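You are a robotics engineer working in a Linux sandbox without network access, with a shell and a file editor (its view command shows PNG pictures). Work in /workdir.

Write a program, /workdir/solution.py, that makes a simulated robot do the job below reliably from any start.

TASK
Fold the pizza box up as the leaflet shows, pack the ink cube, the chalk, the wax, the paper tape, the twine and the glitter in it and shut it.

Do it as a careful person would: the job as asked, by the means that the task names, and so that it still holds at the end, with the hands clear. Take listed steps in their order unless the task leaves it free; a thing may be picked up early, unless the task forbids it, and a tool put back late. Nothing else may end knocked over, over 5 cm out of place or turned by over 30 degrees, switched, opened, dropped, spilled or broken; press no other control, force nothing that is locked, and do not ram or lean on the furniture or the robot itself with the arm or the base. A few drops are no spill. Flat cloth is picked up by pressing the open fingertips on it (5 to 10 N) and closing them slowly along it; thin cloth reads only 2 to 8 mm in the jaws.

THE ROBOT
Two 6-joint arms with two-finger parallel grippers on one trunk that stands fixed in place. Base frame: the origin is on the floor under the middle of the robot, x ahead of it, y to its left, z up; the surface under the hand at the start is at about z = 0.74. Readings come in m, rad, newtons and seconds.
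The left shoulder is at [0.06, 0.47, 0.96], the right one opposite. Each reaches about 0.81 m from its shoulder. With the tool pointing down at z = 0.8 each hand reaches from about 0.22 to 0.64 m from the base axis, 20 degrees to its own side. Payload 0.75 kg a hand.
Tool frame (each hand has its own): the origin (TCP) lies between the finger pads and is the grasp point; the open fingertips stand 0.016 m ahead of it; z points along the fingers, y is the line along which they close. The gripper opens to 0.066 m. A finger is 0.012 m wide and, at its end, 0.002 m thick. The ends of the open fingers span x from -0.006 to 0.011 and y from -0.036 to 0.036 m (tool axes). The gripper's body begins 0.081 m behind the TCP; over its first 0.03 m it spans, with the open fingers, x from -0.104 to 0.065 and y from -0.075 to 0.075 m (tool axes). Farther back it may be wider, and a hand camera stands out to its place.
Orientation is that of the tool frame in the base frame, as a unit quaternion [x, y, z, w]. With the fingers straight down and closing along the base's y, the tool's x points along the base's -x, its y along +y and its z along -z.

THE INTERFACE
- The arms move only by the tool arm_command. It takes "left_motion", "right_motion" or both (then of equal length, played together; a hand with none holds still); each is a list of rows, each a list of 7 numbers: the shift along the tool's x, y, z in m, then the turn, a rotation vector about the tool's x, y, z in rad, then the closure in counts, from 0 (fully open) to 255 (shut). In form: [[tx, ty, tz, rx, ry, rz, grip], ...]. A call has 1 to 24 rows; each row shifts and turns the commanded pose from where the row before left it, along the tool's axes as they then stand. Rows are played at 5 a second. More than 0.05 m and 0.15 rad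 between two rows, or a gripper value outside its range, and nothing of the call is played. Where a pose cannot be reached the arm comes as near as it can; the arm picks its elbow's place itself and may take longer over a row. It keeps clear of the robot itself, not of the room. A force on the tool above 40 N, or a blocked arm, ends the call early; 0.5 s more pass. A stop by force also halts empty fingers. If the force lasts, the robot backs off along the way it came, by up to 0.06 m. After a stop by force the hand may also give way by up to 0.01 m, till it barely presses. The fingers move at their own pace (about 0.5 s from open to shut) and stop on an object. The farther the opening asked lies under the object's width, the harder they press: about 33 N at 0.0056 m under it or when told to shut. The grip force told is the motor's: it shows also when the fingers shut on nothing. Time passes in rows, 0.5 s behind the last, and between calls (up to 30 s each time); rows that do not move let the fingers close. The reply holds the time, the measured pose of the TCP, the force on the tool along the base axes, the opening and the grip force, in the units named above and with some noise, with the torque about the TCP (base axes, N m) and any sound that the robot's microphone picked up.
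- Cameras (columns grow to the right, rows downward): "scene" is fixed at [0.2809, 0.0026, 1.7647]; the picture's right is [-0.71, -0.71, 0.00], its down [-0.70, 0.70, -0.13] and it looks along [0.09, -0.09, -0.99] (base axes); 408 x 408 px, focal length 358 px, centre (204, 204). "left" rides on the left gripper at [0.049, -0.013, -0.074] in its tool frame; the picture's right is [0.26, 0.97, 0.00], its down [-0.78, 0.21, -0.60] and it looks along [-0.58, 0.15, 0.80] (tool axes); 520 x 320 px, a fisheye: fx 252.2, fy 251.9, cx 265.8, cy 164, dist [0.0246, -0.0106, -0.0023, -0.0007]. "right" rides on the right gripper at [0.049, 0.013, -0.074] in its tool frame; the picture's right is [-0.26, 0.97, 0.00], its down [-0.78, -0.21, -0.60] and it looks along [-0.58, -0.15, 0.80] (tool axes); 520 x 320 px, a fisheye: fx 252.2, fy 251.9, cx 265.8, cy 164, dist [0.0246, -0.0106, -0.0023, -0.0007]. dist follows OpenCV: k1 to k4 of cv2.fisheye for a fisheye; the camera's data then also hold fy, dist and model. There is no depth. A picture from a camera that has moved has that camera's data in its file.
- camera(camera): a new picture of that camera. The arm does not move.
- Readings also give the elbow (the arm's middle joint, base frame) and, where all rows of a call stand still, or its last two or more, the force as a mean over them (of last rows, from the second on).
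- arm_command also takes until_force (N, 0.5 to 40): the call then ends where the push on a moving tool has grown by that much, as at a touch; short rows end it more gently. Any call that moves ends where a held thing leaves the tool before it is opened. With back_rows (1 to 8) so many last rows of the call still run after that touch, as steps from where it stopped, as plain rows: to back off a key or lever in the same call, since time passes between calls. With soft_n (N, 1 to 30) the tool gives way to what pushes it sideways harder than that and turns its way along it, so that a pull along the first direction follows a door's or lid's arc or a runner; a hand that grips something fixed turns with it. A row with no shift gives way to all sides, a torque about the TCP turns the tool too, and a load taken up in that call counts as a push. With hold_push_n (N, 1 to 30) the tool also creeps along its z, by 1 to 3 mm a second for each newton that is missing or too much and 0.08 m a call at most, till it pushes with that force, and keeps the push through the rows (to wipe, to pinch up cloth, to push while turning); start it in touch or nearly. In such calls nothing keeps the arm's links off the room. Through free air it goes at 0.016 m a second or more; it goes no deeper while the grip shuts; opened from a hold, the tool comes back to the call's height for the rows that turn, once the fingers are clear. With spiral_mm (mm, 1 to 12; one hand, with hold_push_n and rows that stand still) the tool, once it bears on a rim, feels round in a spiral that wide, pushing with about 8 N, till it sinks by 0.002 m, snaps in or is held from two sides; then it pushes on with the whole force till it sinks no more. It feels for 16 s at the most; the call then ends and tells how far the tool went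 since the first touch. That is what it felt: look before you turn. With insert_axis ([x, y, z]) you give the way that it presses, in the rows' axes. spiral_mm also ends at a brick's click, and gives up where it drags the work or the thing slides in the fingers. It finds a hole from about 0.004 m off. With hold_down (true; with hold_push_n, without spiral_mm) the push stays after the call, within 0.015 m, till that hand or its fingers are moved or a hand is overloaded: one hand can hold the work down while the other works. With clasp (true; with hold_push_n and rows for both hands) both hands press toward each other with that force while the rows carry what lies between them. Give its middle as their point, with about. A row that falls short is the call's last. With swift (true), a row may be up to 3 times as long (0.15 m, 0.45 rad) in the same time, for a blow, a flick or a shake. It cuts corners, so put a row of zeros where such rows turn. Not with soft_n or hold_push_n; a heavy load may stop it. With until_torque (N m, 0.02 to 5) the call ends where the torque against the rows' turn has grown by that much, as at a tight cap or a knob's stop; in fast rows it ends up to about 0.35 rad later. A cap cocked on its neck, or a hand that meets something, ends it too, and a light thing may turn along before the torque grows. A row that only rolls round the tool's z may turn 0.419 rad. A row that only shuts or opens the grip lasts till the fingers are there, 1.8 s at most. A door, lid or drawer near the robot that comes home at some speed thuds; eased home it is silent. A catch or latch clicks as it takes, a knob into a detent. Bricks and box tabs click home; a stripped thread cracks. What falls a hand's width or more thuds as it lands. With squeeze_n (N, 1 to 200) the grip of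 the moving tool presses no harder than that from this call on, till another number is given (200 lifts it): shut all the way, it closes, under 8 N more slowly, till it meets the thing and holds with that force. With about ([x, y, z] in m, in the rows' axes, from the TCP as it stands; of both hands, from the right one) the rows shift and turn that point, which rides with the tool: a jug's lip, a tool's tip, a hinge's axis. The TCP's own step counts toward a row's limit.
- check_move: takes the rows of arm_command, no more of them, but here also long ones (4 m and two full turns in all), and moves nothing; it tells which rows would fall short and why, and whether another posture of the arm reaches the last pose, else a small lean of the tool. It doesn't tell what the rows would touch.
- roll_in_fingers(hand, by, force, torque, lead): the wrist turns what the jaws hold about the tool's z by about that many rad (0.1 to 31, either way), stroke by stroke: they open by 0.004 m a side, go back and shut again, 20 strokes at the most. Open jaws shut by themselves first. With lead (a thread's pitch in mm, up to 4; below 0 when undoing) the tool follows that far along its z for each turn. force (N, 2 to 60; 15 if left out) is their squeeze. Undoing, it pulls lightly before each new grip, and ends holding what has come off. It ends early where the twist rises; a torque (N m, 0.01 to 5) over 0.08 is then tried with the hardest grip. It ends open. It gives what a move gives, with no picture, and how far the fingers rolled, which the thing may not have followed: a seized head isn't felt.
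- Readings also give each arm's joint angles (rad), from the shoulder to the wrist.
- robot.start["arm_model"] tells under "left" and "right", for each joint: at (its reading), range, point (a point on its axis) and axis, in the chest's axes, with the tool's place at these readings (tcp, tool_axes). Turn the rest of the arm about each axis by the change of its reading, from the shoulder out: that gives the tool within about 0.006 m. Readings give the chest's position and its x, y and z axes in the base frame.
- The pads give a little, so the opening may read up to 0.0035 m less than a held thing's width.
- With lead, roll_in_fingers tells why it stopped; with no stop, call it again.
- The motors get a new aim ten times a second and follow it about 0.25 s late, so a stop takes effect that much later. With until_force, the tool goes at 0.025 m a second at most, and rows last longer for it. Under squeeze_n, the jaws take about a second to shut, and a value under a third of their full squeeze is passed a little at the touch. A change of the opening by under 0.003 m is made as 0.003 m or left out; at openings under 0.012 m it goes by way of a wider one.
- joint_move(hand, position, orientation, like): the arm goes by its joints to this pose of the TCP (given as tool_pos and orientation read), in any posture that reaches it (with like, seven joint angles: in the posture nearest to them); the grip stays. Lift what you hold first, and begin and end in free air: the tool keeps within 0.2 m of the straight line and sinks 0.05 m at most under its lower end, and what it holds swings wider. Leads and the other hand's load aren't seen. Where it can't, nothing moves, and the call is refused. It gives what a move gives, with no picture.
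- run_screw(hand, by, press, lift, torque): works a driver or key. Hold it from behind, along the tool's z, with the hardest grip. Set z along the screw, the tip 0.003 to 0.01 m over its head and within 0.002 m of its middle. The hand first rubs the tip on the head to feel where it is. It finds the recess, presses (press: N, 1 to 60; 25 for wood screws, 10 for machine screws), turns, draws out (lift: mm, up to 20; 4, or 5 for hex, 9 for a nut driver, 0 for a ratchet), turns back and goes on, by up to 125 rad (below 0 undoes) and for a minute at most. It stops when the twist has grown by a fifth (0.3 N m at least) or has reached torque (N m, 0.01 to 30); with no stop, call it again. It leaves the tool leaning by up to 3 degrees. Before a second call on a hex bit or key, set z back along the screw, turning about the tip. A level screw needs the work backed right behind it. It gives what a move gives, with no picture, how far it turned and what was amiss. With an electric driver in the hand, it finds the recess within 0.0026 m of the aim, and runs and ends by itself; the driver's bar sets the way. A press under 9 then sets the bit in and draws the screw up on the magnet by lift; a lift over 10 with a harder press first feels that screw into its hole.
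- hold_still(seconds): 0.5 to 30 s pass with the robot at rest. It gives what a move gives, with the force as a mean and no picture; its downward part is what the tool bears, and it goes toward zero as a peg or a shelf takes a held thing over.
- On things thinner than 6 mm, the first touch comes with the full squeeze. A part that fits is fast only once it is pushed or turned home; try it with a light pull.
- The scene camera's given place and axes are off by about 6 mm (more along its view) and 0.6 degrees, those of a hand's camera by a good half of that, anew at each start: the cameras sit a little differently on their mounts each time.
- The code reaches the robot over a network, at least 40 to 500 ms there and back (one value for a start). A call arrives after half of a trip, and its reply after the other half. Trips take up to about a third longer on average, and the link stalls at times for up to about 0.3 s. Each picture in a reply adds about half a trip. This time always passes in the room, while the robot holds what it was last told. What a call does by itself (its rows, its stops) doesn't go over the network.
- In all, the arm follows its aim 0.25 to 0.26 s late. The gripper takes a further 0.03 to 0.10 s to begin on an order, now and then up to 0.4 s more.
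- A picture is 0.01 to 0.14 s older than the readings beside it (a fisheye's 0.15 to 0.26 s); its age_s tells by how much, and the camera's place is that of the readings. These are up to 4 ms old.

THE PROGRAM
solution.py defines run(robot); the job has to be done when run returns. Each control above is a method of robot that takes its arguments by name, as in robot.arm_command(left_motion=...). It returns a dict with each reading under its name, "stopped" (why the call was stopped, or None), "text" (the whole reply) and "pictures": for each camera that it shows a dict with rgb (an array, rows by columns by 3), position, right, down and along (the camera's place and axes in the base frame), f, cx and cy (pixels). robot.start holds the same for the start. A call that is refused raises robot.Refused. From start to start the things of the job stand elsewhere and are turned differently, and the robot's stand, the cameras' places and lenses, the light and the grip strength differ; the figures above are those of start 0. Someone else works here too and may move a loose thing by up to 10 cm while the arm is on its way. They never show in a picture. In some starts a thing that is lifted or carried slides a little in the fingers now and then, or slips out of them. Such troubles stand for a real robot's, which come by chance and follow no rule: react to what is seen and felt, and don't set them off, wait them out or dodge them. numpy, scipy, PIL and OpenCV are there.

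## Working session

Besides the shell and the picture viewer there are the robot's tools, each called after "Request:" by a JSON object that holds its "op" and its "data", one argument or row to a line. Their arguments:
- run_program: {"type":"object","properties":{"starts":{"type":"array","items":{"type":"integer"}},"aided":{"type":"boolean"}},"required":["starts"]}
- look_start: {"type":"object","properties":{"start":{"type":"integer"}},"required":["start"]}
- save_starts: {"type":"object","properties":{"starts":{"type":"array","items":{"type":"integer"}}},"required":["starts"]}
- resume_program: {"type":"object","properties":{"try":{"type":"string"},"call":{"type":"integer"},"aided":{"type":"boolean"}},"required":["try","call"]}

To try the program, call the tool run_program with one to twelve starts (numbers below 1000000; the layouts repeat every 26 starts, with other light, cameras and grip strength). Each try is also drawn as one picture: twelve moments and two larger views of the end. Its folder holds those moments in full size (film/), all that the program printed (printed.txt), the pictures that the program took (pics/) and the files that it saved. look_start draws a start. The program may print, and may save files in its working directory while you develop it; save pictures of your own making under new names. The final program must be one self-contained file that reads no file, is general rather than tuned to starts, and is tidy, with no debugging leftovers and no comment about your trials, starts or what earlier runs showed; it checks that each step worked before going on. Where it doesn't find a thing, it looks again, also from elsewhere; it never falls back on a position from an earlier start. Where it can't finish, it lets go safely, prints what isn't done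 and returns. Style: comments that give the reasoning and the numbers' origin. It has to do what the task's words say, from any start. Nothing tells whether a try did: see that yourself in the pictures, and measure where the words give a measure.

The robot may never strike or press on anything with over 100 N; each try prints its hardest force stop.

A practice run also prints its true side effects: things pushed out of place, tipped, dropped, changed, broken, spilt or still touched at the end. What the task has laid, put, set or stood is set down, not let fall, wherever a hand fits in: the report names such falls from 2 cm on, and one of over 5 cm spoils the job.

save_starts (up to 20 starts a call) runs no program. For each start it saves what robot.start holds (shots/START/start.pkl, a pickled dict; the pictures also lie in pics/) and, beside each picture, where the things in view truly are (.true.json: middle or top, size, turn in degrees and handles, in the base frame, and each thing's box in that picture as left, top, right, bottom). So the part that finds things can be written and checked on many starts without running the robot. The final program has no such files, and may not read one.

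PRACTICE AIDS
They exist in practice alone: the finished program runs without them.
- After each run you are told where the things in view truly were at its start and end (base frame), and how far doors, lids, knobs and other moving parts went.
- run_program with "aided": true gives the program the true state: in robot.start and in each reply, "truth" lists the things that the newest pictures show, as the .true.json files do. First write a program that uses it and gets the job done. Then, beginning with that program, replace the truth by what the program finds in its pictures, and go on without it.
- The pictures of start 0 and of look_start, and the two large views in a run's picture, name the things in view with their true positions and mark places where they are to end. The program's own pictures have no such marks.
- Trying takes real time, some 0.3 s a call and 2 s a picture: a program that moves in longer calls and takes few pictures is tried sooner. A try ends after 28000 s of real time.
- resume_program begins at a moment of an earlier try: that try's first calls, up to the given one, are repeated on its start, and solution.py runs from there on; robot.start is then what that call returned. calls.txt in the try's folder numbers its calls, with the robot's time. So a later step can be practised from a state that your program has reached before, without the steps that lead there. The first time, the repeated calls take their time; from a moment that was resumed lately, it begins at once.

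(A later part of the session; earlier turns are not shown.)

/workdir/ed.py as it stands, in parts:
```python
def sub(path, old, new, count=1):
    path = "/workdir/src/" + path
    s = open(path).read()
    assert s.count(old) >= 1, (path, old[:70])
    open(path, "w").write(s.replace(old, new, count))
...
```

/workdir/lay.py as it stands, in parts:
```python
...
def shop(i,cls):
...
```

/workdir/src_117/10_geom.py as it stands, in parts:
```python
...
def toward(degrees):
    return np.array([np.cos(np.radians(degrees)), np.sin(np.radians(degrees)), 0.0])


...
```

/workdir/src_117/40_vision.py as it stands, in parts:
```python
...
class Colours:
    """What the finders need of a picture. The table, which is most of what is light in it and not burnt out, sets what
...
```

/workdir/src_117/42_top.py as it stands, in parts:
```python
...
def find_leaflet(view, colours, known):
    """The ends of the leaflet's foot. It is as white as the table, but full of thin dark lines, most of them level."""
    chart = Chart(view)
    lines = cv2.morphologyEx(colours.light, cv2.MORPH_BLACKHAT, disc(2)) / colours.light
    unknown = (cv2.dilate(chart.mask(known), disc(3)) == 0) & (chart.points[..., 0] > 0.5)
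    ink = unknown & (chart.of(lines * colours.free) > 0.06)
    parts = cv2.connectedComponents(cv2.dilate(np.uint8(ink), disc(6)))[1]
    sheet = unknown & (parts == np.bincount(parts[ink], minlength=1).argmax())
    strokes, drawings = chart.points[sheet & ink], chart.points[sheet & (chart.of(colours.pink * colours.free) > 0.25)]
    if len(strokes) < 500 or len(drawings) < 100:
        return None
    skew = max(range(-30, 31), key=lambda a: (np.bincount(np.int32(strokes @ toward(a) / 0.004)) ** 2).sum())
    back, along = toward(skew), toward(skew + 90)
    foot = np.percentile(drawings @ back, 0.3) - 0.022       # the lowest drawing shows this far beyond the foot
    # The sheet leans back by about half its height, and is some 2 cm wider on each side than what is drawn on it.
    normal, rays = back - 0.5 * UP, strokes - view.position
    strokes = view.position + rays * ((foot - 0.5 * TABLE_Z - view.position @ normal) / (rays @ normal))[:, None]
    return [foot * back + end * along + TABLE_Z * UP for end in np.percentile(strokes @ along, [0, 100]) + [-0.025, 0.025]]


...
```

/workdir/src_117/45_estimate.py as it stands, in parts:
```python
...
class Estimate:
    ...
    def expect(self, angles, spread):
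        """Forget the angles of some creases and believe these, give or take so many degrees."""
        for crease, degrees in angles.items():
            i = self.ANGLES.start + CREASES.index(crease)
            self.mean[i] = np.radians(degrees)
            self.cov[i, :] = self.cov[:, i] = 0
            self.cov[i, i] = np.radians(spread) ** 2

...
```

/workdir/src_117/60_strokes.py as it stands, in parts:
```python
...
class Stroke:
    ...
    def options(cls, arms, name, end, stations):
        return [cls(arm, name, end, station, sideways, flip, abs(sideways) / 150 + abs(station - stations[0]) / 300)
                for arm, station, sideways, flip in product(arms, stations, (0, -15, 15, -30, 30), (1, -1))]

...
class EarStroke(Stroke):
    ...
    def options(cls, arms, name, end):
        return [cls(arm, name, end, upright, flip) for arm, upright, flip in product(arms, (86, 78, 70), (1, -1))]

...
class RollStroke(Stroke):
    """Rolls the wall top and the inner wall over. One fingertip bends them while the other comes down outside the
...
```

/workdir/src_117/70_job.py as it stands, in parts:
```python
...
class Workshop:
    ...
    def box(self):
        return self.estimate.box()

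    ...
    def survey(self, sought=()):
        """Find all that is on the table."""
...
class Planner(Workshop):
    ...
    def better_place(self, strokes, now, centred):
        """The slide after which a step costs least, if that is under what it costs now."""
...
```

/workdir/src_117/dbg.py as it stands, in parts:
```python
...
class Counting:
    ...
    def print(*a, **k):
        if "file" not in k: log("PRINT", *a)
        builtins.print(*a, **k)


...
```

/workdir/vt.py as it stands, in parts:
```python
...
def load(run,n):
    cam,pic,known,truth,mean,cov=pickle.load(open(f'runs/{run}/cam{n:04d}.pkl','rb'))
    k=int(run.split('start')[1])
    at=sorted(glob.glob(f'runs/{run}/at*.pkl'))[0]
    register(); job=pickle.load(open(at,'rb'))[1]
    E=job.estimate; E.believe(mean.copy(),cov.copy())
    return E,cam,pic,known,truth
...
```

```bash
cd /workdir; cat src/60_strokes.py
```

```text
# ---------------------------------------------------------------- strokes

TIP_HALF = 5.2 * MM                  # half the width of a fingertip's edge
HOLD = 28.0                          # N; with less the push on an edge slides the box


def astride(crease, lean, sideways, flip):
    """Tool axes with one finger beyond the other as seen from the crease. The tips lean toward the crease by `lean`
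    and along it by `sideways` degrees; `flip` (1 or -1) picks the side on which the camera rides."""
    y = flip * crease.out
    upright = np.array([np.cross(y, -crease.up), y, -crease.up]).T
    return about(crease.axis, -lean) @ about(crease.out, sideways) @ upright


def one_finger(crease, R, width, tip, outer=1, push=None):
    """The aim that puts the lowest part of the outer (1) or inner (-1) fingertip's pad at a point."""
    finger = R[:, 1] * np.sign(R[:, 1] @ crease.out) * outer * width / 2
    corner = -R[:, 0] * TIP_HALF * np.clip(R[:, 0] @ crease.up / 0.1, -1, 1)
    return Aim(tip - finger - corner, R, width, push)


def holds(box, arm, spots, force=HOLD):
    """Ways (price, aims) to press a level panel down with the shut fingertips, at one of the spots (price, panel, x, y)."""
    options = []
    spots = [(price, box.on(panel, [x * MM, y * MM, 0]) + UP * CARD / 2) for price, panel, x, y in spots]
    away = bearing(spots[0][1] - arm.chain.shoulder)
    for lean, swerve, roll in product((15, 28, 42), (-35, 0, 35), (0, 90, -90, 180)):
        R = attitude(away + swerve, lean, away + swerve + roll)
        lowest = (finger_points(0.0) @ R.T)[:, 2].min()
        for price, spot in spots:
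            aim = Aim(spot - UP * lowest, R, 0.0, -force * UP)
            options.append((price + abs(lean - 22) / 400 + abs(swerve) / 1000 + abs(roll) / 2000, [backed(aim, 0.06), aim]))
    return options


def on_flank(point, heading, lean, roll, inward, force):
    """Aims that press the flank of the shut fingers on the top of a wall. Fingertips would dig into the card."""
    R = attitude(heading, lean, heading + roll)
    flank = finger_points(0.0, 0.015, 2)[1::2] @ R.T
    aim = Aim(point - flank[np.argmin(flank @ (UP + 0.3 * inward))], R, 0.0, force * (0.15 * inward - UP))
    return [raised(aim, 0.02), aim]


def stages(aim, nodes, count):
    """For each leg between rows of arguments to `aim`, so many aims along it."""
    return [[aim(*node) for node in np.linspace(a, b, count + 1)[1:]] for a, b in zip(nodes, nodes[1:])]


class Stroke:
    """A way for one hand to bend the crease `name` to the angle `end`, touching only the panels `touches`.
    outline(box) gives a few aims that span the room it needs, the first of them in free air."""

    def __init__(self, arm, name, end, station=0, sideways=0, flip=1, price=0.0):
        """`station` is the hand's place along the crease (mm); for `sideways` and `flip` see astride."""
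        self.arm, self.name, self.end, self.touches = arm, name, end, carried_by(name)
        self.station, self.sideways, self.flip, self.price = station, sideways, flip, price

    @classmethod
    def options(cls, arms, name, end, stations):
        return [cls(arm, name, end, station, sideways, flip, abs(sideways) / 150 + abs(station - stations[0]) / 300)
                for arm, station, sideways, flip in product(arms, stations, (0, -15, 15, -30, 30), (1, -1))]

    @property
    def manner(self):
        return type(self), self.name, self.arm.name, self.sideways, self.flip

    def card(self, box):
        """Points of the card that stand off the table at some time of the stroke."""
        bends = np.linspace(box.angles[self.name], self.end, 5)
        return np.vstack([box.standing()] + [box.bent({self.name: a}).standing(carried_by(self.name)) for a in bends])

    def helps(self, box, other):
        """For each job of the other hand: its options, the card that is in its way, the working hand's aims meanwhile."""
        spots = [spot for spot in self.hold_spots() if depth_in(spot[1], spot[2:]) >= 12]
        return [(holds(box, other, spots), self.card(box), self.outline(box))]

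    def hazards(self, box):
        """Obstacles for the other hand where this one may get to unbidden."""
        return []


class FlapStroke(Stroke):
    """Raises a flap that lies on the table and bends it over, with the pad of one open finger. No fingertip gets under
    card that lies flat: the pad first lifts the cut edge by friction till the crease keeps a little of the bend."""

    LEAN = 6            # degrees; with 25 the edge slips off the pad
    LIFT = 22           # degrees; some 8 of them stay
    STOOD = 60          # degrees; by here the edge slides freely on the pad

    @property
    def length(self):
        """From the crease to the cut edge, in mm."""
        return WALL if self.name.startswith("side") else 31

    def hand(self, crease, degrees, tip, push):
        """The idle finger stays over the card; as the flap rises it can come in and make room for the other hand."""
        width = np.interp(degrees, [40, 80], [OPEN, 0.024])
        return one_finger(crease, astride(crease, self.LEAN, self.sideways, self.flip), width, tip, push=push)

    def grip(self, degrees):
        """The push (N) on the cut edge that friction needs. A shorter flap is the stiffer lever, and the higher it
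        stands the more of the push lifts it."""
        return 18 * (WALL / self.length) ** 0.4 * np.interp(degrees, [10, 22], [1, 0.7])

    def force(self, degrees):
        """The push (N) behind the flap that bends it on; with more the finger would run over it."""
        return np.interp(degrees, [20, 60, 90], [14, 9, 7]) * (WALL / self.length) ** 0.5

    def on_edge(self, box, degrees, force=0.0, off=0.0, lift=0.0):
        """The fingertip against the cut edge, or `off` metres clear of it, pushing toward the crease and lifting."""
        crease = Crease(box, self.name)
        way = crease.way(degrees)
        tip = crease.face(self.station, self.length, degrees) + off * way
        return self.hand(crease, degrees, tip, lift * crease.way(degrees + 90) - force * way)

    def behind(self, box, degrees, force=0.0, off=0.0):
        """The finger behind the flap. Its edge slides up the pad as it rises; past upright the tip pushes its face."""
        crease = Crease(box, self.name)
        edge = crease.face(self.station, self.length, degrees)
        depth = min((0.27 * self.length + abs(self.sideways) / 15 * (degrees > 55)) * MM, edge[2] - TABLE_Z)
        inward = crease.way(max(degrees, 90) + 90)
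        tip = edge - depth * crease.way(max(degrees, 90 - self.LEAN)) - off * inward
        return self.hand(crease, degrees, tip, force * inward)

    def tip(self, crease, now):
        return now.p - one_finger(crease, now.R, now.width, np.zeros(3)).p

    def reach(self, box, now):
        """How far (m) the fingertip is out from the crease."""
        crease = Crease(box, self.name)
        return (self.tip(crease, now) - crease.origin) @ crease.out

    def bent(self, box, now):
        """The flap's angle by where the fingertip behind it has got to."""
        crease = Crease(box, self.name)
        return crease.angle(self.tip(crease, now))

    def lifted(self, box, now):
        """While lifting: the flap's angle by the fingertip's height, and how far (m) that has run on toward the crease."""
        crease = Crease(box, self.name)
        tip = self.tip(crease, now) - crease.origin
        angle = np.arcsin(np.clip((tip @ crease.up + 0.0005) / (self.length * MM), -1, 1))
        return np.degrees(angle), self.length * MM * np.cos(angle) - tip @ crease.out

    def hold_spots(self):
        """Off the line of the push the box would turn, and far from the crease it would tip."""
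        parent, point, axis, _ = PANELS[self.name]
        along, inward = np.abs(axis), np.array([axis[1], -axis[0]])
        return [(abs(aside) / 80 + (deep - 70) / 200, parent, *(point + (self.station + aside) * along + deep * inward))
                for aside in (0, -20, 20) for deep in (75, 95, 115)]

    def hazards(self, box):
        """A flap may flip up while it is lifted; the hand then runs on by as much as its joints have yielded."""
        end = self.arm.run_on(self.on_edge(box, 20, self.grip(20), lift=8))
        return [Obstacle(arm_points(self.arm, [end]), 0.03, -0.04, weight=4)]

    def outline(self, box):
        start = self.behind(box, box.angles[self.name], off=0.004)
        return [raised(start, 0.04), start, self.on_edge(box, 5, self.grip(5))] + [self.behind(box, a) for a in np.linspace(45, self.end, 4)]


class EarStroke(Stroke):
    """Pinches an ear and turns it about its crease. A mere push would tip the limp side over instead, till the ear's
    corner digs into the floor."""

    RADIUS, HEIGHT = 35, 23              # mm of the fingertips from the ear's crease and from the side's

    def __init__(self, arm, name, end, upright, flip):
        """The side is kept at `upright` degrees meanwhile: the more it leans out, the farther the hand reaches."""
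        super().__init__(arm, name, end, flip=flip, price=(86 - upright) / 40)
        self.upright, self.side, self.sign = upright, PANELS[name][0], 1 if name[-1] == "+" else -1
        self.touches = [name, self.side]

    @classmethod
    def options(cls, arms, name, end):
        return [cls(arm, name, end, upright, flip) for arm, upright, flip in product(arms, (86, 78, 70), (1, -1))]

    def aim(self, box, degrees, width=0.0, upright=None):
        crease = Crease(box.bent({self.side: upright or self.upright}), self.name)
        y, z = self.flip * crease.way(degrees + 90), -self.sign * crease.along
        tip = crease.origin + (self.RADIUS * crease.way(degrees) - (HALF_Y + self.HEIGHT) * z) * MM
        return Aim(tip, np.array([np.cross(y, z), y, z]).T, width)

    def hold_spots(self):
        return [(abs(x) / 300 + y / 500, "floor", x, -self.sign * y) for x in (0, -25, 25) for y in (5, 35)]

    def outline(self, box):
        start = self.aim(box, box.angles[self.name], OPEN)
        return ([raised(start, 0.04), start._replace(width=0.04)] + [self.aim(box, a) for a in np.linspace(30, self.end, 5)]
                + [self.last(box)])

    def last(self, box):
        """A crease stays anywhere within some 8 degrees of its rest, so the side is left as upright as it will stay."""
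        return self.aim(box, 90, upright=89)


class FrontStroke(FlapStroke):
    """Raises the front wall by the inner wall's edge. Of the three creases in a row the one that is bent furthest
    first gives for good. That has to be the wall top's, so the finger keeps low and pushes the edge inward; the idle
    fingertip then presses the front wall back on the table."""

    LIFT, length = 28, 83
    # The front wall's angle, the bend above it, how far the tip is below the edge (mm), and the push (N).
    BREAK = np.array([(2, 2, 4, 9), (8, 14, 4, 10), (12, 28, 4, 11), (12, 55, 7, 7.5)])
    # Then the finger takes a deeper hold and follows the wall's own arc. With a bend over 90 only the top would give.
    RAISE = np.array([(2, 35, 20, 4), (16, 58, 20, 5), (45, 60, 20, 5), (85, 60, 20, 5)])

    def against(self, box, wall, bend, depth, force=0.0, off=0.0):
        crease = Crease(box, "front")
        edge = Crease(box.bent({"front": wall}), "top").face(self.station, 44, bend)
        depth = min((depth + abs(self.sideways) / 15) * MM, edge[2] - TABLE_Z)
        inward = crease.way(max(wall + bend, 90) + 90)
        tip = edge - depth * crease.way(max(wall + bend, 90 - self.LEAN)) - off * inward
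        width = np.interp(wall + bend, [40, 100], [OPEN, 0.036])
        return one_finger(crease, astride(crease, self.LEAN, self.sideways, self.flip), width, tip, push=force * inward)

    def pinning(self, box, height, down=0.0):
        """The outer pad against the edge, and the inner fingertip so many mm over the middle of the front wall."""
        crease = Crease(box, "front")
        R = astride(crease, self.LEAN, self.sideways, self.flip)
        tip = crease.face(self.station, 24, 0) + height * MM * UP
        return one_finger(crease, R, 0.024, tip, outer=-1, push=-4 * crease.out - down * UP)

    def outline(self, box):
        start = self.against(box, *self.BREAK[0, :3], off=0.006)
        return ([raised(start, 0.04), start, self.on_edge(box, 5, self.grip(5)), self.pinning(box, 4)]
                + [self.against(box, *node) for node in self.RAISE[1:]])


class RollStroke(Stroke):
    """Rolls the wall top and the inner wall over. One fingertip bends them while the other comes down outside the
    front wall, so that in the end the doubled wall stands between the pads. The other hand then presses its ridge."""

    # Angles of front wall, wall top and inner wall; the fingertip's distance from the inner wall's crease and the
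    # outer pad's gap to the wall (mm); the push (N) across the inner wall.
    PATH = np.array([(86, 52, 10, 30, 12, 4),        # upright first, or the inner wall would drag the ears in
                     (89, 70, 15, 32, 10, 6),
                     (89, 85, 35, 33, 7, 7),         # the inner wall breaks over the ears and sweeps them back
                     (89, 88, 62, 33, 4, 4)])        # here the tabs come to stand on the floor
    # To pass on to their slots they have to lift the wall top. A plain pinch locks; so the hand rocks about the wall's
    # upper corner meanwhile, and the inner pad drags the inner wall up. Lean, depth of the tips (mm), opening (m):
    ROCK = np.array([(-15, 24, 0.031), (2, 24, 0.010)])
    PASSED = 0.0068, 0.0105                          # m between the pads; three layers of card read 0.008 to 0.009
    LATCH = 31                                       # N; the tabs click at about this push
    SHUT = 90, 60, 120

    @classmethod
    def options(cls, arms, price=0.0):
        strokes = [cls(arm, "front", 90, station * arm.side, sideways * arm.side, flip, price + abs(sideways - 15) / 100 + (55 - station) / 200)
                   for arm, station, sideways, flip in product(arms, (45, 55), (5, 15, 25), (1, -1))]
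        for stroke in strokes:
            stroke.touches += ["front ear+", "front ear-"]
        return strokes

    def aim(self, box, wall, top, bend, radius, gap, force=0.0, off=0.0):
        crease, inner = Crease(box, "front"), Crease(box.bent({"front": wall, "top": top}), "inner")
        outward, total = inner.way(bend - 90), wall + top + bend
        # Leaning, the outer finger reaches lower than the inner one.
        R = astride(crease, np.interp(total, [100, 150, 200, 245], [5, 25, 25, 0]), self.sideways, self.flip)
        tip = inner.face(self.station, radius, bend) + (off + np.interp(total, [150, 200], [0.002, 0])) * outward
        # The outer pad meets the wall at its upper corner or with its tip.
        corner, jaws, normal = crease.face(self.station, WALL, wall) - tip, self.flip * R[:, 1], crease.way(wall - 90)
        width = max(corner @ jaws, corner @ normal / (jaws @ normal)) + gap * MM
        width = np.clip(width * np.interp(total, [115, 145], [0, 1]), 0, OPEN)
        return one_finger(crease, R, width, tip, outer=-1, push=-force * outward)

    def pinch(self, box, lean, depth, opening):
        """The outer pad on the wall's upper corner."""
        crease = Crease(box, "front")
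        R = astride(crease, lean, self.sideways, self.flip)
        return one_finger(crease, R, opening, crease.face(self.station, WALL, 90) - depth * MM * crease.way(90 - lean))

    def legs(self, box, count):
        """The roll in legs of so many aims; the first is only its start."""
        path = np.vstack([(*(box.angles[name] for name in carried_by("front")), *self.PATH[0, 3:5], 0), self.PATH])
        return [[self.aim(box, *path[0], off=0.016)]] + stages(partial(self.aim, box), path, count)

    def hold_spots(self):
        return [(abs(y - self.station) / 300 + x / 300, "floor", x, y) for x in (10, 35) for y in range(-60, 61, 30)]

    def helps(self, box, other):
        presses = [(y / 500 + (60 - lean) / 100 + abs(across - 50) / 300,
                    on_flank(box.at(-63, y * other.side, 45.5), box.yaw - (90 - across) * other.side, lean, roll, box.axes[:, 0], self.LATCH))
                   for y, lean, across, roll in product((20, 35, 50), (50, 55, 60), (35, 50, 65), (90, -90))]
        return super().helps(box, other) + [(presses, box.standing(carried_by("back")), [self.pinch(box, *self.ROCK[1])])]

    def outline(self, box):
        ends = [leg[-1] for leg in self.legs(box, 1)[:-1]]
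        return [raised(ends[0], 0.04)] + ends + [self.pinch(box, *node) for node in self.ROCK]


class LimpRollStroke(RollStroke):
    """The roll after a go that has failed. The creases may then be too limp to draw the wall up, and their angles are
    hard to see. So the inner fingertip sweeps over all places where the inner wall can be, and the outer finger raises
    the front wall and stays on it."""

    # The inner fingertip before the front crease and above it (mm), the lean, and the opening (mm).
    SWEEP = np.array([(62, 52, 10, 0), (24, 54, 22, 22), (-17, 49, 27, 66), (-28, 49, 27, 48), (-30, 46, 27, 35)])

    def sweeping(self, box, before, above, lean, opening):
        crease = Crease(box, "front")
        tip = crease.origin + (self.station * crease.along + before * crease.out + above * crease.up) * MM
        return one_finger(crease, astride(crease, lean, self.sideways, self.flip), opening * MM, tip, outer=-1)

    def legs(self, box, count):
        inward = -2 * Crease(box, "front").out
        path = np.c_[self.PATH[1:, :3], [(27, -1, 3), (29, -1, 5), (31, 0, 4)]]
        legs = stages(partial(self.sweeping, box), self.SWEEP, count) + [[self.aim(box, *path[0])]] + stages(partial(self.aim, box), path, count)
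        return [[self.sweeping(box, *self.SWEEP[0])]] + [
            [aim._replace(push=inward + (0 if aim.push is None else aim.push[2]) * UP) for aim in leg] for leg in legs]


class BackStroke(Stroke):
    """Raises the back wall, with the lid in line with it, by pinching a wing. The wing turns between the pads."""

    HEIGHT, OVERLAP = 22, 9                        # mm: the pivot off the lid, and the tips beyond it

    @classmethod
    def options(cls, arms, end):
        return [cls(arm, "back", end, 160, lean, flip, lean / 200) for arm, lean, flip in product(arms, (0, 15, 30), (1, -1))]

    def aim(self, box, degrees, width=0.0):
        bent, wing = box.bent({"back": degrees}), "wing" + self.arm.mark
        crease = Crease(bent, wing)
        pivot = crease.origin + (self.station * crease.along + self.HEIGHT * crease.way(bent.angles[wing])) * MM
        R = astride(Crease(box.bent({"back": 0}), wing), 0, 0, self.flip)
        R = about(Crease(box, "back").axis, np.interp(degrees, [0, 90], [self.sideways, 44])) @ R
        return Aim(pivot + R[:, 2] * self.OVERLAP * MM, R, width)

    def hold_spots(self):
        return [(abs(x - 10) / 300 + y / 300, "floor", x, -self.arm.side * y) for x in (-20, 0, 20) for y in (25, 45)]

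    def outline(self, box):
        start = self.aim(box, box.angles["back"], 0.03)
        return [raised(start._replace(width=OPEN), 0.04), start] + [self.aim(box, a) for a in np.linspace(30, self.end, 4)]


class LidStroke(Stroke):
    """Pushes the lid shut from behind with the far finger, while the near one tucks the flap in. The other hand holds
    the box down by a side wall at first, and stands behind the back wall during the tuck."""

    LENGTH, DEPTH = 129, 25                        # mm: the lid, and the far fingertip below its edge
    BENT = 108                                     # degrees; from 100 on the flap's edge clears the inner wall
    JAWS = 57                                      # mm; opening them fully then frees the flap
    RADIUS = JAWS * np.tan(np.radians(BENT - 90)) - 2        # mm of the near fingertip below the flap's crease
    LOWERED, TUCKED = 66, 80                       # the lid's angles; at 75 the flap's edge is level with the wall top
    # The tuck, as arguments of jig: the near pad closes in and bends the flap, and the lid sinks.
    TUCK = np.array([(LOWERED, 34, 0, 1.5), (LOWERED, 16, 1.5, 1.5), (LOWERED, 6, 3, 1.5), (LOWERED, 0, 6, 1),
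                     (LOWERED + 2, 0, 12, 1), (74, 0, 12, 1.5), (TUCKED, 0, 12, 2.5), (TUCKED, 0, 3, 3)])
    # The rest, as arguments of on_lid. The hand rolls on the far fingertip: were that to slide, it would drag the box.
    CLOSE = np.array([(TUCKED, -8, 70, 3), (82, 0, 69, 4), (86, 6, 69, 5), (90, 10, 69, 7), (93, 10, 69, 11)])

    def aim(self, box, wall, bend, force=0.0, off=0.0):
        """The far fingertip on the lid. The hand leans more and more, which keeps the near one above the flap."""
        crease, total = Crease(box, "back"), wall + bend
        edge = Crease(box.bent({"back": wall}), "lid").face(self.station, self.LENGTH, bend)
        inward = crease.way(max(total, 90) + 90)
        tip = edge - self.DEPTH * MM * crease.way(max(total, 84)) - off * inward
        R = astride(crease, np.interp(total, [110, 145], [6, 22]), self.sideways, self.flip)
        return one_finger(crease, R, OPEN, tip, push=force * inward)

    def jig(self, box, bend, short=0.0, along=0.0, down=1.0):
        """The far fingertip on the lid and the near pad flat on the bent flap, or `short` mm before it. Once the pad
        touches the flap's root it sets the flap's angle, however hard it pushes along the lid (N)."""
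        crease, bent = Crease(box, "back"), box.bent({"back": 90, "lid": bend})
        forward = crease.way(90 + bend)
        near = Crease(bent, "flap").face(self.station, self.RADIUS, self.BENT) + short * MM * forward
        R = astride(crease, 180 - bend - self.BENT, self.sideways, self.flip)
        width = np.interp(short, [16, 34], [self.JAWS * MM, OPEN])
        return one_finger(crease, R, width, near, outer=-1, push=down * crease.way(180 + bend) - along * forward)

    def on_lid(self, box, bend, lean, radius, force):
        """The far fingertip on the lid, so many mm from its crease."""
        crease = Crease(box, "back")
        tip = Crease(box.bent({"back": 90}), "lid").face(self.station, radius, bend)
        return one_finger(crease, astride(crease, lean, self.sideways, self.flip), OPEN, tip, push=force * crease.way(180 + bend))

    def helps(self, box, other):
        inward, behind = -other.side * box.axes[:, 1], box.axes[:, 0]
        downs = [((60 - lean) / 100 + abs(swerve) / 300,
                  on_flank(box.at(-25, other.side * 85, 40.5), bearing(inward) + swerve, lean, roll, inward, 14))
                 for lean, swerve, roll in product((50, 55, 60), (-30, -15, 0, 15, 30), (90, -90))]
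        stops = []
        for lean, back in product((15, 30, 45), (0, 90, 180, 270)):
            R = attitude(bearing(inward), lean, box.yaw + back)
            fingers = finger_points(0.0, 0.04, 11) @ R.T
            nearest = (fingers[fingers[:, 2] < 0.019] @ behind).min()
            stop = Aim(box.at(70.5, self.station, 26) - nearest * behind, R, 0.0)
            clear = stop._replace(p=stop.p + 0.012 * behind)
            stops.append((lean / 300, [raised(clear, 0.04), clear, stop]))
        upright, outline = box.bent({"back": 90}), self.outline(box)
        return [(downs, np.vstack([upright.bent({"lid": a}).standing(self.touches) for a in (0, 15, 30, 45)]), outline[:5]),
                (stops, np.zeros((0, 3)), outline[5:])]

    def outline(self, box):
        start = self.aim(box, box.angles["back"], box.angles["lid"], off=0.015)
        return ([raised(start, 0.05), start] + [self.aim(box, 90, a) for a in (0, 22, 45, self.LOWERED)]
                + [self.jig(box, *self.TUCK[0]), self.jig(box, self.TUCKED), self.on_lid(box, *self.CLOSE[-1])])


def side_grips(box, arm):
    """Ways (price, aim) to pinch the side wall that is nearer to an arm."""
    crease, angle = Crease(box, "side" + arm.mark), box.angles["side" + arm.mark]
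    return [(abs(station) / 300 + abs(sideways) / 150,
             Aim(crease.origin + (station * crease.along + 24 * crease.way(angle)) * MM, astride(crease, 90 - angle, sideways, flip), 0.03))
            for station, sideways, flip in product((0, -30, 30), (0, -15, 15, -30, 30), (1, -1))]
```

```bash
cd /workdir; python3 - <<'E'
from ed import *
sub('42_top.py','''    skew = max(range(-30, 31), key=lambda a: (np.bincount(np.int32(strokes @ toward(a) / 0.004)) ** 2).sum())
''','''
    def sharpness(degrees):
        """Counted along the right direction, the level lines stand out as narrow peaks."""
        counts = np.convolve(np.bincount(np.int32(strokes @ toward(degrees) / 0.003)), [1, 2, 1])
        return ((counts[2:] - counts[:-2]) ** 2).sum()

    skew = max(range(-30, 31), key=sharpness)
''')
E
cat runs/116_start70/printed.txt; cat lay.py; cat fake.py; ls runs/116_start70; ls runs/116_start70/pics | wc -l
```

```text
roll the front wall over and lock it: the hands have no room for it
roll the front wall over and lock it: the hands have no room for it
roll the front wall over and lock it: the hands have no room for it
The box is folded, packed and shut.
import json,glob,pickle,time,sys,numpy as np
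exec(''.join(open(f).read() for f in sorted(glob.glob('/workdir/src/[0-9]*.py'))+['/workdir/src/dbg.py']))
def layout(i):
    T={}
    for f in glob.glob(f'/workdir/shots/{i}/**/*.true.json',recursive=True):
        j=json.load(open(f)); j=j if isinstance(j,list) else j.get('things',j)
        for t in j: T[t['name']]=t
    b=T['pizza box']
    box=Box(np.array([*b['centre'][:2],0.7415]),about(UP,wrap(b['yaw']+90)),{n:0 for n in CREASES})
    return box,T,pickle.load(open(f'/workdir/shots/{i}/start.pkl','rb'))
class Dummy:
    def __init__(s,start): s.start=start
def shop(i,cls):
    box,T,s=layout(i)
    W=cls(Dummy(s)); E=W.estimate
    E.mean[E.POSE]=[*box.origin[:2],np.radians(box.yaw)]
    for trio in (THINGS[:3],THINGS[3:]):
        c=np.array([T[t.name]['centre'] for t in trio]); d=max((a-b for a in c for b in c),key=np.linalg.norm)
        tb=[t for k,t in T.items() if k.endswith('board') and np.linalg.norm(np.array(t['centre'])-c.mean(0))<0.05]
        mid,yaw=(np.array(tb[0]['centre']),tb[0]['yaw']+90) if tb else (c.mean(0),bearing(d))
        W.boards.append(np.array([*mid[:2],0.748])+rectangle(0.24,0.085)@about(UP,yaw).T)
        for t in trio: W.loose[t]=Sighting(1,np.array([*T[t.name]['centre'][:2],0.748]),T[t.name]['yaw'])
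    pic=s['pictures']['scene']; C=Colours(pic,[]); v=View(pic)
    move,*_=find_box(v,C,box,[-2,0,2]); v=v.moved(np.array([-move[0],-move[1],0,0,0,0]))
    W.leaflet=find_leaflet(v,C,box_outlines(box)+W.boards)
    return W
def why(arm, aims, obstacles):
    postures, room = arm.solve(aims)
    own = np.array([hand_points(aim) for aim in aims]); x, z = own[..., 0], own[..., 2]
    return "room %.0f plate %.0f table %.0f"%(room*1000, 1000*np.maximum(x - PLATE_X, z - PLATE_Z).min(), 1000*(z[:, -len(BODY_POINTS):].min() - TABLE_Z)), [round(1000*min(hand_gap(a,p) for a in aims)) for p in [PLATE_EDGE]+[o.points for o in obstacles]]

# old checkpoints hold things with other fields; offline tools use a cast per run and camera
_CASTS={}
def casts_for(run,cam):
    if run not in _CASTS:
        _CASTS[run]={"left":[],"right":[],"scene":[]}
        for f in sorted(glob.glob(f'/workdir/runs/{run}/cam*.pkl'))[::3]:
            c,pic=pickle.load(open(f,'rb'))[:2]; Colours(pic,_CASTS[run][c])
    return list(_CASTS[run][cam])
from lay import *
class Rob:
    class Refused(Exception): pass
    def __init__(s,start): s.start=start; s.n=0; s.rows=0
    def arm_command(s,**k):
        s.n+=1; m=[v for n,v in k.items() if n.endswith('_motion')]
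        assert len({len(x) for x in m})==1 and 1<=len(m[0])<=24
        for x in m:
            x=np.array(x); assert (np.linalg.norm(x[:,:3],axis=1)<0.05).all() and (np.linalg.norm(x[:,3:6],axis=1)<0.15).all()
        s.rows+=len(m[0]); return {"stopped":None,"text":""}
    def joint_move(s,**k): s.n+=1; return {}
    def hold_still(s,**k): s.n+=1; return {}
AFTER={"side":84,"front ear":86,"back ear":86,"wing":95,"flap":63,"back":43}
class Fake(Job):
    def __init__(s,robot):
        super().__init__(Rob(robot.start)); H=s.hands; s.size=0.008
        def take(r):
            for a in s.arms: a.q=a.wanted.copy(); a.opening=max(a.width,s.size); a.force=UP*28
            H.heard="click"
            return r
        H.take=take
    def look(s,arm,sought=None,reach=0):
        s.hands.robot.n+=1
        if sought:
            k=list(sought[0])
            if sought is RAISED: s.estimate.expect(dict(front=49,top=23,inner=3),1)
            elif k==FRONT: s.estimate.expect(dict.fromkeys(k,90),1)
            elif k[:2]==["back","lid"]: s.estimate.expect(dict.fromkeys(k,90),1)
            else: s.estimate.expect({k[0]:AFTER[k[0].strip("+-")]},1)
        return True
    def watch(s,*a): s.hands.robot.n+=1; return False
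    def survey(s,*a):
        for a in s.arms: s.park(a)
    def glance(s,arm): return None,None
    def sight(s,v,c,thing,near,r):
        if r==0.05: s.note(thing,Sighting(1,near,s.box.yaw))
        return True
    def slide(s,move):
        super().slide(move); b=s.box; s.log+=" [%.0f %.0f %.0f%s]"%(b.origin[0]*1000,b.origin[1]*1000,b.yaw," b%d"%(move.bow*1000) if move.bow else "")
    def arrange(s,st,**k):
        p=super().arrange(st,**k); s.log+=" %s%s%.1f"%(short(p.stroke.name),p.stroke.arm.name[0].upper(),p.total); return p
    def pick(s,thing,e):
        s.size=e.grasp.width-0.009; super().pick(thing,e); s.size=0.008
        s.log+=" %s%s%s/%d"%(thing.name[:2],e.arm.name[0].upper(),SLOTS.index(e.slot),np.degrees(np.arccos(-e.grasp.R[2,2]))+.5)
    TRIES=1
if __name__=="__main__":
  for i in map(int,sys.argv[1:]):
    W=shop(i,Fake); W.log="%2d [%.0f %.0f %.0f]"%(i,*W.box.origin[:2]*1000,W.box.yaw); t0=time.time()
    left=W.do()
    print(W.log,"| left",len(left),"calls",W.hands.robot.n,"rows",W.hands.robot.rows,"%.0fs"%(time.time()-t0),flush=True)
calls.txt
film
film.png
pics
printed.txt
solution.py
284
```

```bash
cd /workdir; cat src/25_hull.py; grep -n "joint_move\|camera.*scene" runs/116_start70/calls.txt | head -60
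```

```text
# ---------------------------------------------------------------- room

# The gripper's outline (mm; h is the height behind the fingertips), felt out with check_move at the base plate.
FINGER_H = np.array([0.0, 16, 36, 56, 66, 90]) * MM
FINGER_THICK = np.array([2.0, 8.5, 16.5, 24, 25.5, 28.5]) * MM
FINGER_FRONT = np.array([5.2, 8.5, 11.5, 17.5, 24.5, 28.5]) * MM
FINGER_BACK = np.array([5.2, 10.5, 18, 25.5, 29, 30]) * MM
# Rail, motor and wrist, hand camera, and the block on the tool's back: lowest and highest corner (x, y, h).
BODY = np.array([[(-32, -75, 92), (32, 75, 130)], [(-36, -36, 100), (36, 36, 250)],
                 [(25, -28, 88), (62, 28, 135)], [(-119, -26, 110), (-30, 26, 175)]]) * MM
BODY_POINTS = np.vstack([block(low, high, 0.035) for low, high in BODY])
FOREARM = 0.04
# The base plate overhangs the table; the robot refuses to come nearer to it than this.
PLATE_X, PLATE_Z = 0.176, 0.837
PLATE_EDGE = np.array([(PLATE_X, y, PLATE_Z) for y in np.arange(-0.5, 0.5, 0.008)])
FLIP = np.array([1, 1, -1])


@lru_cache(maxsize=200)
def finger_points(width, height=FINGER_H[-1], count=10):
    """Points on the fingers' edges up to this height behind their tips (tool axes, from the middle of the tips)."""
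    h = np.linspace(0, height, count)
    xs = (np.interp(h, FINGER_H, FINGER_FRONT), -np.interp(h, FINGER_H, FINGER_BACK))
    ys = (width / 2 + 0 * h, width / 2 + np.interp(h, FINGER_H, FINGER_THICK))
    return np.vstack([np.c_[x, side * y, -h] for x, y, side in product(xs, ys, (1, -1))])


def hand_points(aim):
    return aim.p + np.vstack([finger_points(aim.width), BODY_POINTS * FLIP]) @ aim.R.T


def arm_points(arm, aims):
    """Points on the hand and the forearm at these aims."""
    joints = arm.chain.links(arm.solve(aims)[0])[2]
    ring = np.vstack([np.eye(3), -np.eye(3)]) * FOREARM
    forearm = [j[4] + (j[2] - j[4]) * s + ring for j in joints for s in np.linspace(0, 0.6, 6)]
    return np.vstack([hand_points(aim) for aim in aims] + forearm)


def hand_gap(aim, points):
    """About how far the nearest of the points stays from the hand; below 0 inside it."""
    local = (points - aim.p) @ aim.R * FLIP
    x, y, h = local.T
    local = local[(np.abs(x + 0.03) < 0.125) & (np.abs(y) < 0.11) & (np.abs(h - 0.125) < 0.16)].T
    if not local.size:
        return 0.035
    x, y, h = local[0], np.abs(local[1]) - aim.width / 2, local[2]
    finger = np.max([x - np.interp(h, FINGER_H, FINGER_FRONT), -x - np.interp(h, FINGER_H, FINGER_BACK),
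                     -y, y - np.interp(h, FINGER_H, FINGER_THICK), -h, h - FINGER_H[-1]], 0)
    body = np.maximum(BODY[:, 0, :, None] - local, local - BODY[:, 1, :, None]).max(1)
    return min(finger.min(), body.min(), 0.035)


NO_ROOM = 3.0


def tight(share):
    """The cost of having only this share of the room that is wanted: up to 1, and beyond all limits with none."""
    return np.maximum(0.0, 1 - share) ** 2 + 2 * NO_ROOM * (share < 0)


def overtaxed(lag):
    return tight((1.6 * LAG - lag) / (0.7 * LAG))


def crowding(arm, aims, obstacles, limit=np.inf):
    """How tight it gets for an arm along the aims: 0 with all the room it wants, NO_ROOM or more where it would touch
    or not reach. The reckoning ends early once the limit is passed."""
    postures, room = arm.solve(aims)
    if room < 0:
        return np.inf
    own = np.array([hand_points(aim) for aim in aims])
    cost = tight(room / 0.015) + tight((own[:, -len(BODY_POINTS):, 2].min() - TABLE_Z) / 0.02)
    cost += overtaxed(max((arm.chain.lag(aim.p, aim.push) for aim in aims if aim.push is not None), default=0))
    for obstacle in obstacles:
        if cost < limit:
            cost += obstacle.cost(aims, own)
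    if cost < limit:
        joints = arm.chain.links(postures)[2]
        cost += sum(obstacle.forearm_cost(joints[:, 4], joints[:, 2]) for obstacle in obstacles)
    if cost < limit and (own[..., ::2] - [PLATE_X, PLATE_Z]).max(-1).min() < 0.07:
        # The robot keeps its commands clear of itself: off the true pose by the joints' offsets and by any push.
        told = postures - arm.offset + [arm.chain.give(q, aim.push) for q, aim in zip(postures, aims)]
        told = np.vstack([np.linspace(a, b, int(np.abs(b - a).max() / 0.15) + 1, endpoint=False) for a, b in zip(told, told[1:])] + [told[-1]])
        told = [Aim(p, R, max(aim.width for aim in aims)) for p, R in zip(*arm.chain.links(told)[:2])]
        cost += tight(min(min(hand_gap(aim, PLATE_EDGE), np.max(hand_points(aim)[:, ::2] - [PLATE_X, PLATE_Z], 1).min())
                          for aim in told) / 0.008)
    return cost


class Obstacle:
    """Points that a hand and its forearm are to stay clear of: by `wanted` if they can, and by `least` at any rate."""

    def __init__(self, points, wanted, least=0.0, weight=1):
        self.points, self.wanted, self.least, self.weight = points, wanted, least, weight
        self.low, self.high = points.min(0, initial=np.inf) - wanted, points.max(0, initial=-np.inf) + wanted
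        self.tall = points[points[:, 2] > TABLE_Z + 0.06][::3]

    def allowing(self, aim):
        """The same for a hand that has to get away from this aim, however near it is."""
        return Obstacle(self.points, self.wanted, min(self.least, hand_gap(aim, self.points) - 0.002))

    def price(self, gap):
        return self.weight * tight((gap - self.least) / (self.wanted - self.least))

    def cost(self, aims, own):
        """For a hand at these aims, where it has the points `own`."""
        near = ((own.max(1) > self.low) & (own.min(1) < self.high)).all(1)
        return self.price(min((hand_gap(aim, self.points) for aim, look in zip(aims, near) if look), default=np.inf))

    def forearm_cost(self, wrists, elbows):
        to, bone = self.tall[:, None] - wrists, elbows - wrists
        along = np.clip((to * bone).sum(-1) / (bone * bone).sum(-1), 0, 1)
        return self.price(np.linalg.norm(to - along[..., None] * bone, axis=-1).min(initial=np.inf) - FOREARM)


def arm_obstacle(arm, aims):
    return Obstacle(arm_points(arm, aims), 0.028, 0.005)


def roomiest(arm, options, obstacles, limit=NO_ROOM):
    """The total cost and the aims of the best of some pairs (price, aims); no aims if none stays under the limit."""
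    return (cheapest(options, lambda aims, left: crowding(arm, aims, obstacles, left), 1, limit) + [(np.inf, None)])[0]


def cheapest(options, cost, count=1, limit=NO_ROOM):
    """The best few (total, option) of pairs (price, option), where cost(option, limit) >= 0 adds to the price."""
    best = []
    for price, option in sorted(options, key=lambda pair: pair[0]):
        if price >= limit:
            break
        total = price + cost(option, limit - price)
        if total < limit:
            best = sorted(best + [(total, option)], key=lambda pair: pair[0])[:count]
            limit = best[-1][0] if len(best) == count else limit
    return best
1:1 2.4 s joint_move
2:2 4.5 s joint_move
```

```bash
cd /workdir; ls runs/116_start70/pics/*.png | sed 's/.*\///; s/.png//' | tr '\n' ' '; echo; sed -n 330,420p runs/116_start70/calls.txt | cut -c1-60 | tr '\n' ';'; cat mont.py
```

```text
000_left 000_right 000_scene 003_scene 004_scene 007_left 010_left 014_left 017_left 021_right 024_right 028_right 031_right 034_scene 035_scene 039_left 046_scene 047_right 069_right 080_right 087_scene 088_right 095_right 099_right 104_scene 105_left 124_left 134_left 140_scene 141_right 147_right 153_left 159_scene 160_right 167_right 174_left 178_scene 179_right 187_right 195_right 201_scene 202_left 208_left 214_scene 215_left 221_left 224_right 229_scene 230_left 236_left 242_scene 243_right 249_right 252_right 257_scene 258_left 274_left 289_left 297_scene 298_scene 300_right 302_scene 303_scene 305_right 307_scene 308_scene 310_right 312_scene 313_right 319_right 323_right 328_scene 329_left 364_left 370_scene 371_right 377_right 382_left 387_scene 388_right 407_right 416_right 422_right 427_scene 428_left 447_left 454_left 464_scene 465_scene 468_right 472_left 476_scene 477_right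 493_right 501_right 506_scene 507_left 513_left 516_left 521_scene 522_right 529_right 535_scene 536_left 542_left 545_left 547_left 551_left 556_left 557_left 560_left 562_left 567_left 572_left 573_left 575_left 577_left 581_left 586_left 587_left 591_right 593_right 598_right 604_right 605_right 607_right 609_right 614_right 619_right 620_right 622_right 624_right 629_right 635_right 636_right 638_right 639_right 643_left 648_scene 649_right 655_right 678_right 
330 943.5 s camera;331 946.4 s arm_command;332 949.6 s arm_command;333 953.7 s arm_command;334 955.5 s arm_command;335 957.4 s arm_command;336 957.8 s camera;337 964.5 s arm_command;338 968.7 s arm_command;339 974.4 s arm_command;340 975.9 s arm_command;341 976.2 s camera;342 978.8 s arm_command;343 980.5 s arm_command;344 986.2 s arm_command;345 991.6 s arm_command;346 991.9 s camera;347 992.6 s camera;348 995.8 s arm_command;349 997.7 s arm_command;350 999.0 s arm_command;351 1000.2 s arm_command;352 1001.5 s arm_command;353 1002.7 s arm_command;354 1004.0 s arm_command;355 1005.2 s arm_command;356 1006.4 s arm_command;357 1007.7 s arm_command;358 1008.9 s arm_command;359 1010.2 s arm_command;360 1011.4 s arm_command;361 1012.7 s arm_command;362 1013.9 s arm_command;363 1015.1 s arm_command;364 1017.3 s arm_command;365 1018.8 s arm_command;366 1019.1 s camera;367 1022.4 s arm_command;368 1027.2 s arm_command;369 1028.6 s arm_command;370 1033.1 s arm_command;371 1034.6 s arm_command;372 1037.4 s hold_still;373 1040.4 s arm_command;374 1042.3 s arm_command;375 1042.6 s camera;376 1045.7 s arm_command;377 1053.2 s arm_command;378 1054.6 s arm_command;379 1060.2 s arm_command;380 1060.5 s camera;381 1063.3 s arm_command;382 1064.8 s arm_command;383 1070.6 s arm_command;384 1071.7 s arm_command;385 1072.0 s camera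;386 1072.8 s camera;387 1076.0 s arm_command;388 1078.0 s arm_command;389 1079.2 s arm_command;390 1080.5 s arm_command;391 1081.8 s arm_command;392 1083.0 s arm_command;393 1084.3 s arm_command;394 1085.5 s arm_command;395 1086.8 s arm_command;396 1088.0 s arm_command;397 1089.3 s arm_command;398 1090.5 s arm_command;399 1091.8 s arm_command;400 1093.2 s arm_command;401 1094.5 s arm_command;402 1095.8 s arm_command;403 1097.1 s arm_command;404 1098.8 s arm_command;405 1099.1 s camera;406 1102.6 s arm_command;407 1105.9 s arm_command;408 1110.3 s arm_command;409 1113.2 s hold_still;410 1116.2 s arm_command;411 1118.1 s arm_command;412 1118.4 s camera;413 1120.7 s arm_command;414 1122.7 s arm_command;415 1123.8 s arm_command;416 1125.5 s arm_command;417 1127.5 s arm_command;418 1128.7 s arm_command;419 1134.0 s arm_command;420 1139.2 s arm_command;import sys,cv2,numpy as np
# usage: mont.py out scale cols rot files...
out,sc,cols,rot=sys.argv[1],float(sys.argv[2]),int(sys.argv[3]),int(sys.argv[4])
ims=[]
for f in sys.argv[5:]:
    im=cv2.imread(f)
    if rot and ('left' in f or 'right' in f): im=im[::-1,::-1]
    im=cv2.resize(im,None,fx=sc,fy=sc,interpolation=cv2.INTER_CUBIC if sc>1 else cv2.INTER_AREA)
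    cv2.putText(im,f.split('/')[-1][:-4],(3,14),0,0.5,(0,0,255),1)
    ims.append(im)
H=max(i.shape[0] for i in ims);W=max(i.shape[1] for i in ims)
ims=[np.pad(i,((0,H-i.shape[0]),(0,W-i.shape[1]),(0,0))) for i in ims]
while len(ims)%cols: ims.append(ims[0]*0)
cv2.imwrite(out,np.vstack([np.hstack(ims[i:i+cols]) for i in range(0,len(ims),cols)]))
```

```bash
cd /workdir; P=runs/116_start70/pics; python3 mont.py v/70.png 1.3 3 0 $P/004_scene.png $P/297_scene.png $P/302_scene.png $P/307_scene.png $P/312_scene.png $P/328_scene.png
```

```text
(no output)
```

View /workdir/v/70.png

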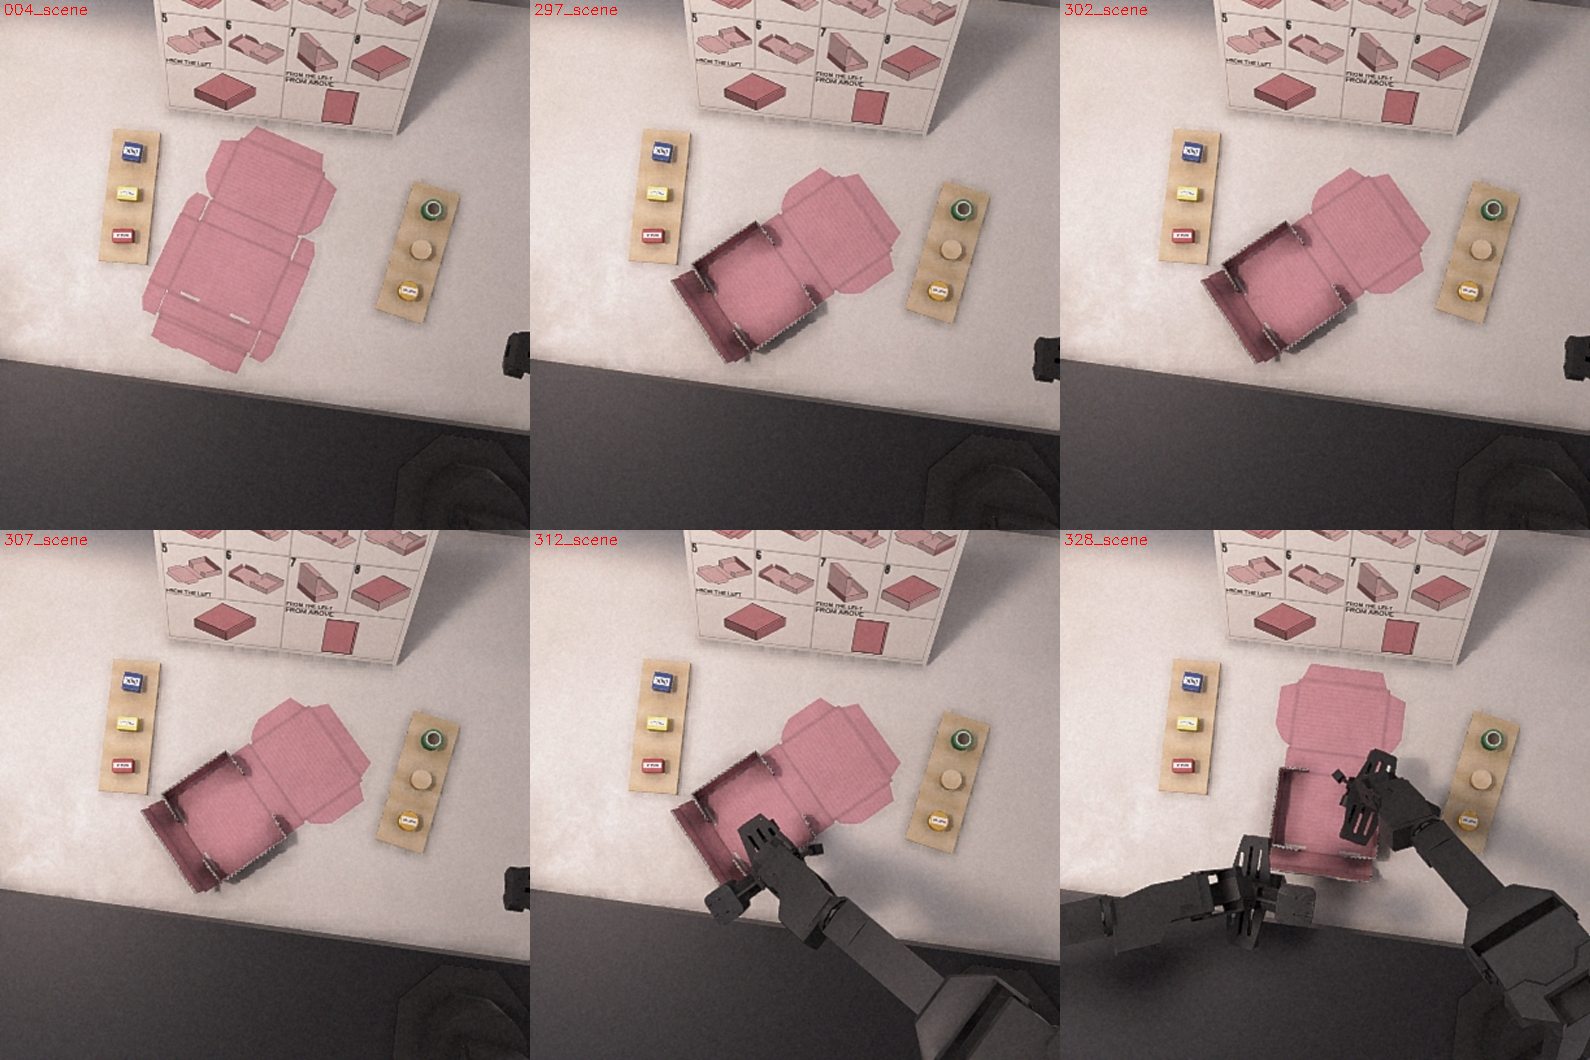

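```bash
cd /workdir; export OMP_NUM_THREADS=1 OPENBLAS_NUM_THREADS=1; cat > nr.py <<'E'
from lay import *
from PIL import Image
def pic_of(base):
    j=json.load(open(base+'.json')); j['rgb']=np.array(Image.open(base+'.png').convert('RGB')); return j
W=shop(18,Job); E=W.estimate
E.expect({'side+':84,'side-':84,'front ear+':86,'front ear-':86,'back ear+':86,'back ear-':86,'front':49,'top':23,'inner':3},2)
pic=pic_of('runs/116_start70/pics/297_scene'); C=Colours(pic,[])
W.overview=lambda:(pic,C)
W.survey()
b=W.box; print(b.origin,b.yaw,W.leaflet,[c.mean(0) for c in W.boards])
st=RollStroke.options(W.arms)
print('now',W.plan(b,st).total)
orig=W.plan
def plan(box,s):
    p=orig(box,s); print('   plan',np.round(box.origin[:2],3),round(box.yaw),round(p.total,2)); return p
W.plan=plan
og=W.grip_for
def gf(box,sl):
    r=og(box,sl); print(' grip',sl,round(r[0],2)); return r
W.grip_for=gf
t=time.time(); print(W.better_place(st,3,False),time.time()-t)
E
python3 nr.py
```

```text
[ 0.3 -0.1  0.7] -47.768244350694225 [array([ 0.6, -0.4,  0.7]), array([0.6, 0.1, 0.7])] [array([ 0.4, -0.4,  0.7]), array([0.5, 0.1, 0.7])]
now 3.0
 grip Slide(move=array([0.1, 0. , 0. ]), bow=0) 0.0
   plan [ 0.4 -0.1] -48 3.0
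 grip Slide(move=array([ 0.,  0., 48.]), bow=0) 0.0
   plan [ 0.4 -0.1] 0 3.0
 grip Slide(move=array([ 0., -0., 48.]), bow=0) 0.0
   plan [ 0.4 -0.1] 0 3.0
 grip Slide(move=array([  0.1,   0. , -16. ]), bow=0) 0.0
   plan [ 0.4 -0.1] -64 3.0
 grip Slide(move=array([  0.1,   0. , -16. ]), bow=0) 0.0
   plan [ 0.4 -0.1] -64 3.0
 grip Slide(move=array([  0.,   0., -16.]), bow=0) 0.0
   plan [ 0.4 -0.1] -64 3.0
 grip Slide(move=array([0., 0., 0.]), bow=0) 0.0
   plan [ 0.4 -0.1] -48 3.0
 grip Slide(move=array([ 0., -0., 48.]), bow=0) 0.0
   plan [ 0.4 -0.1] 0 3.0
 grip Slide(move=array([ 0., -0.,  0.]), bow=0) 0.0
   plan [ 0.4 -0.1] -48 3.0
 grip Slide(move=array([ 0. , -0.1, 48. ]), bow=0) 0.0
   plan [ 0.4 -0.1] 0 3.0
None 9.717552900314331
```

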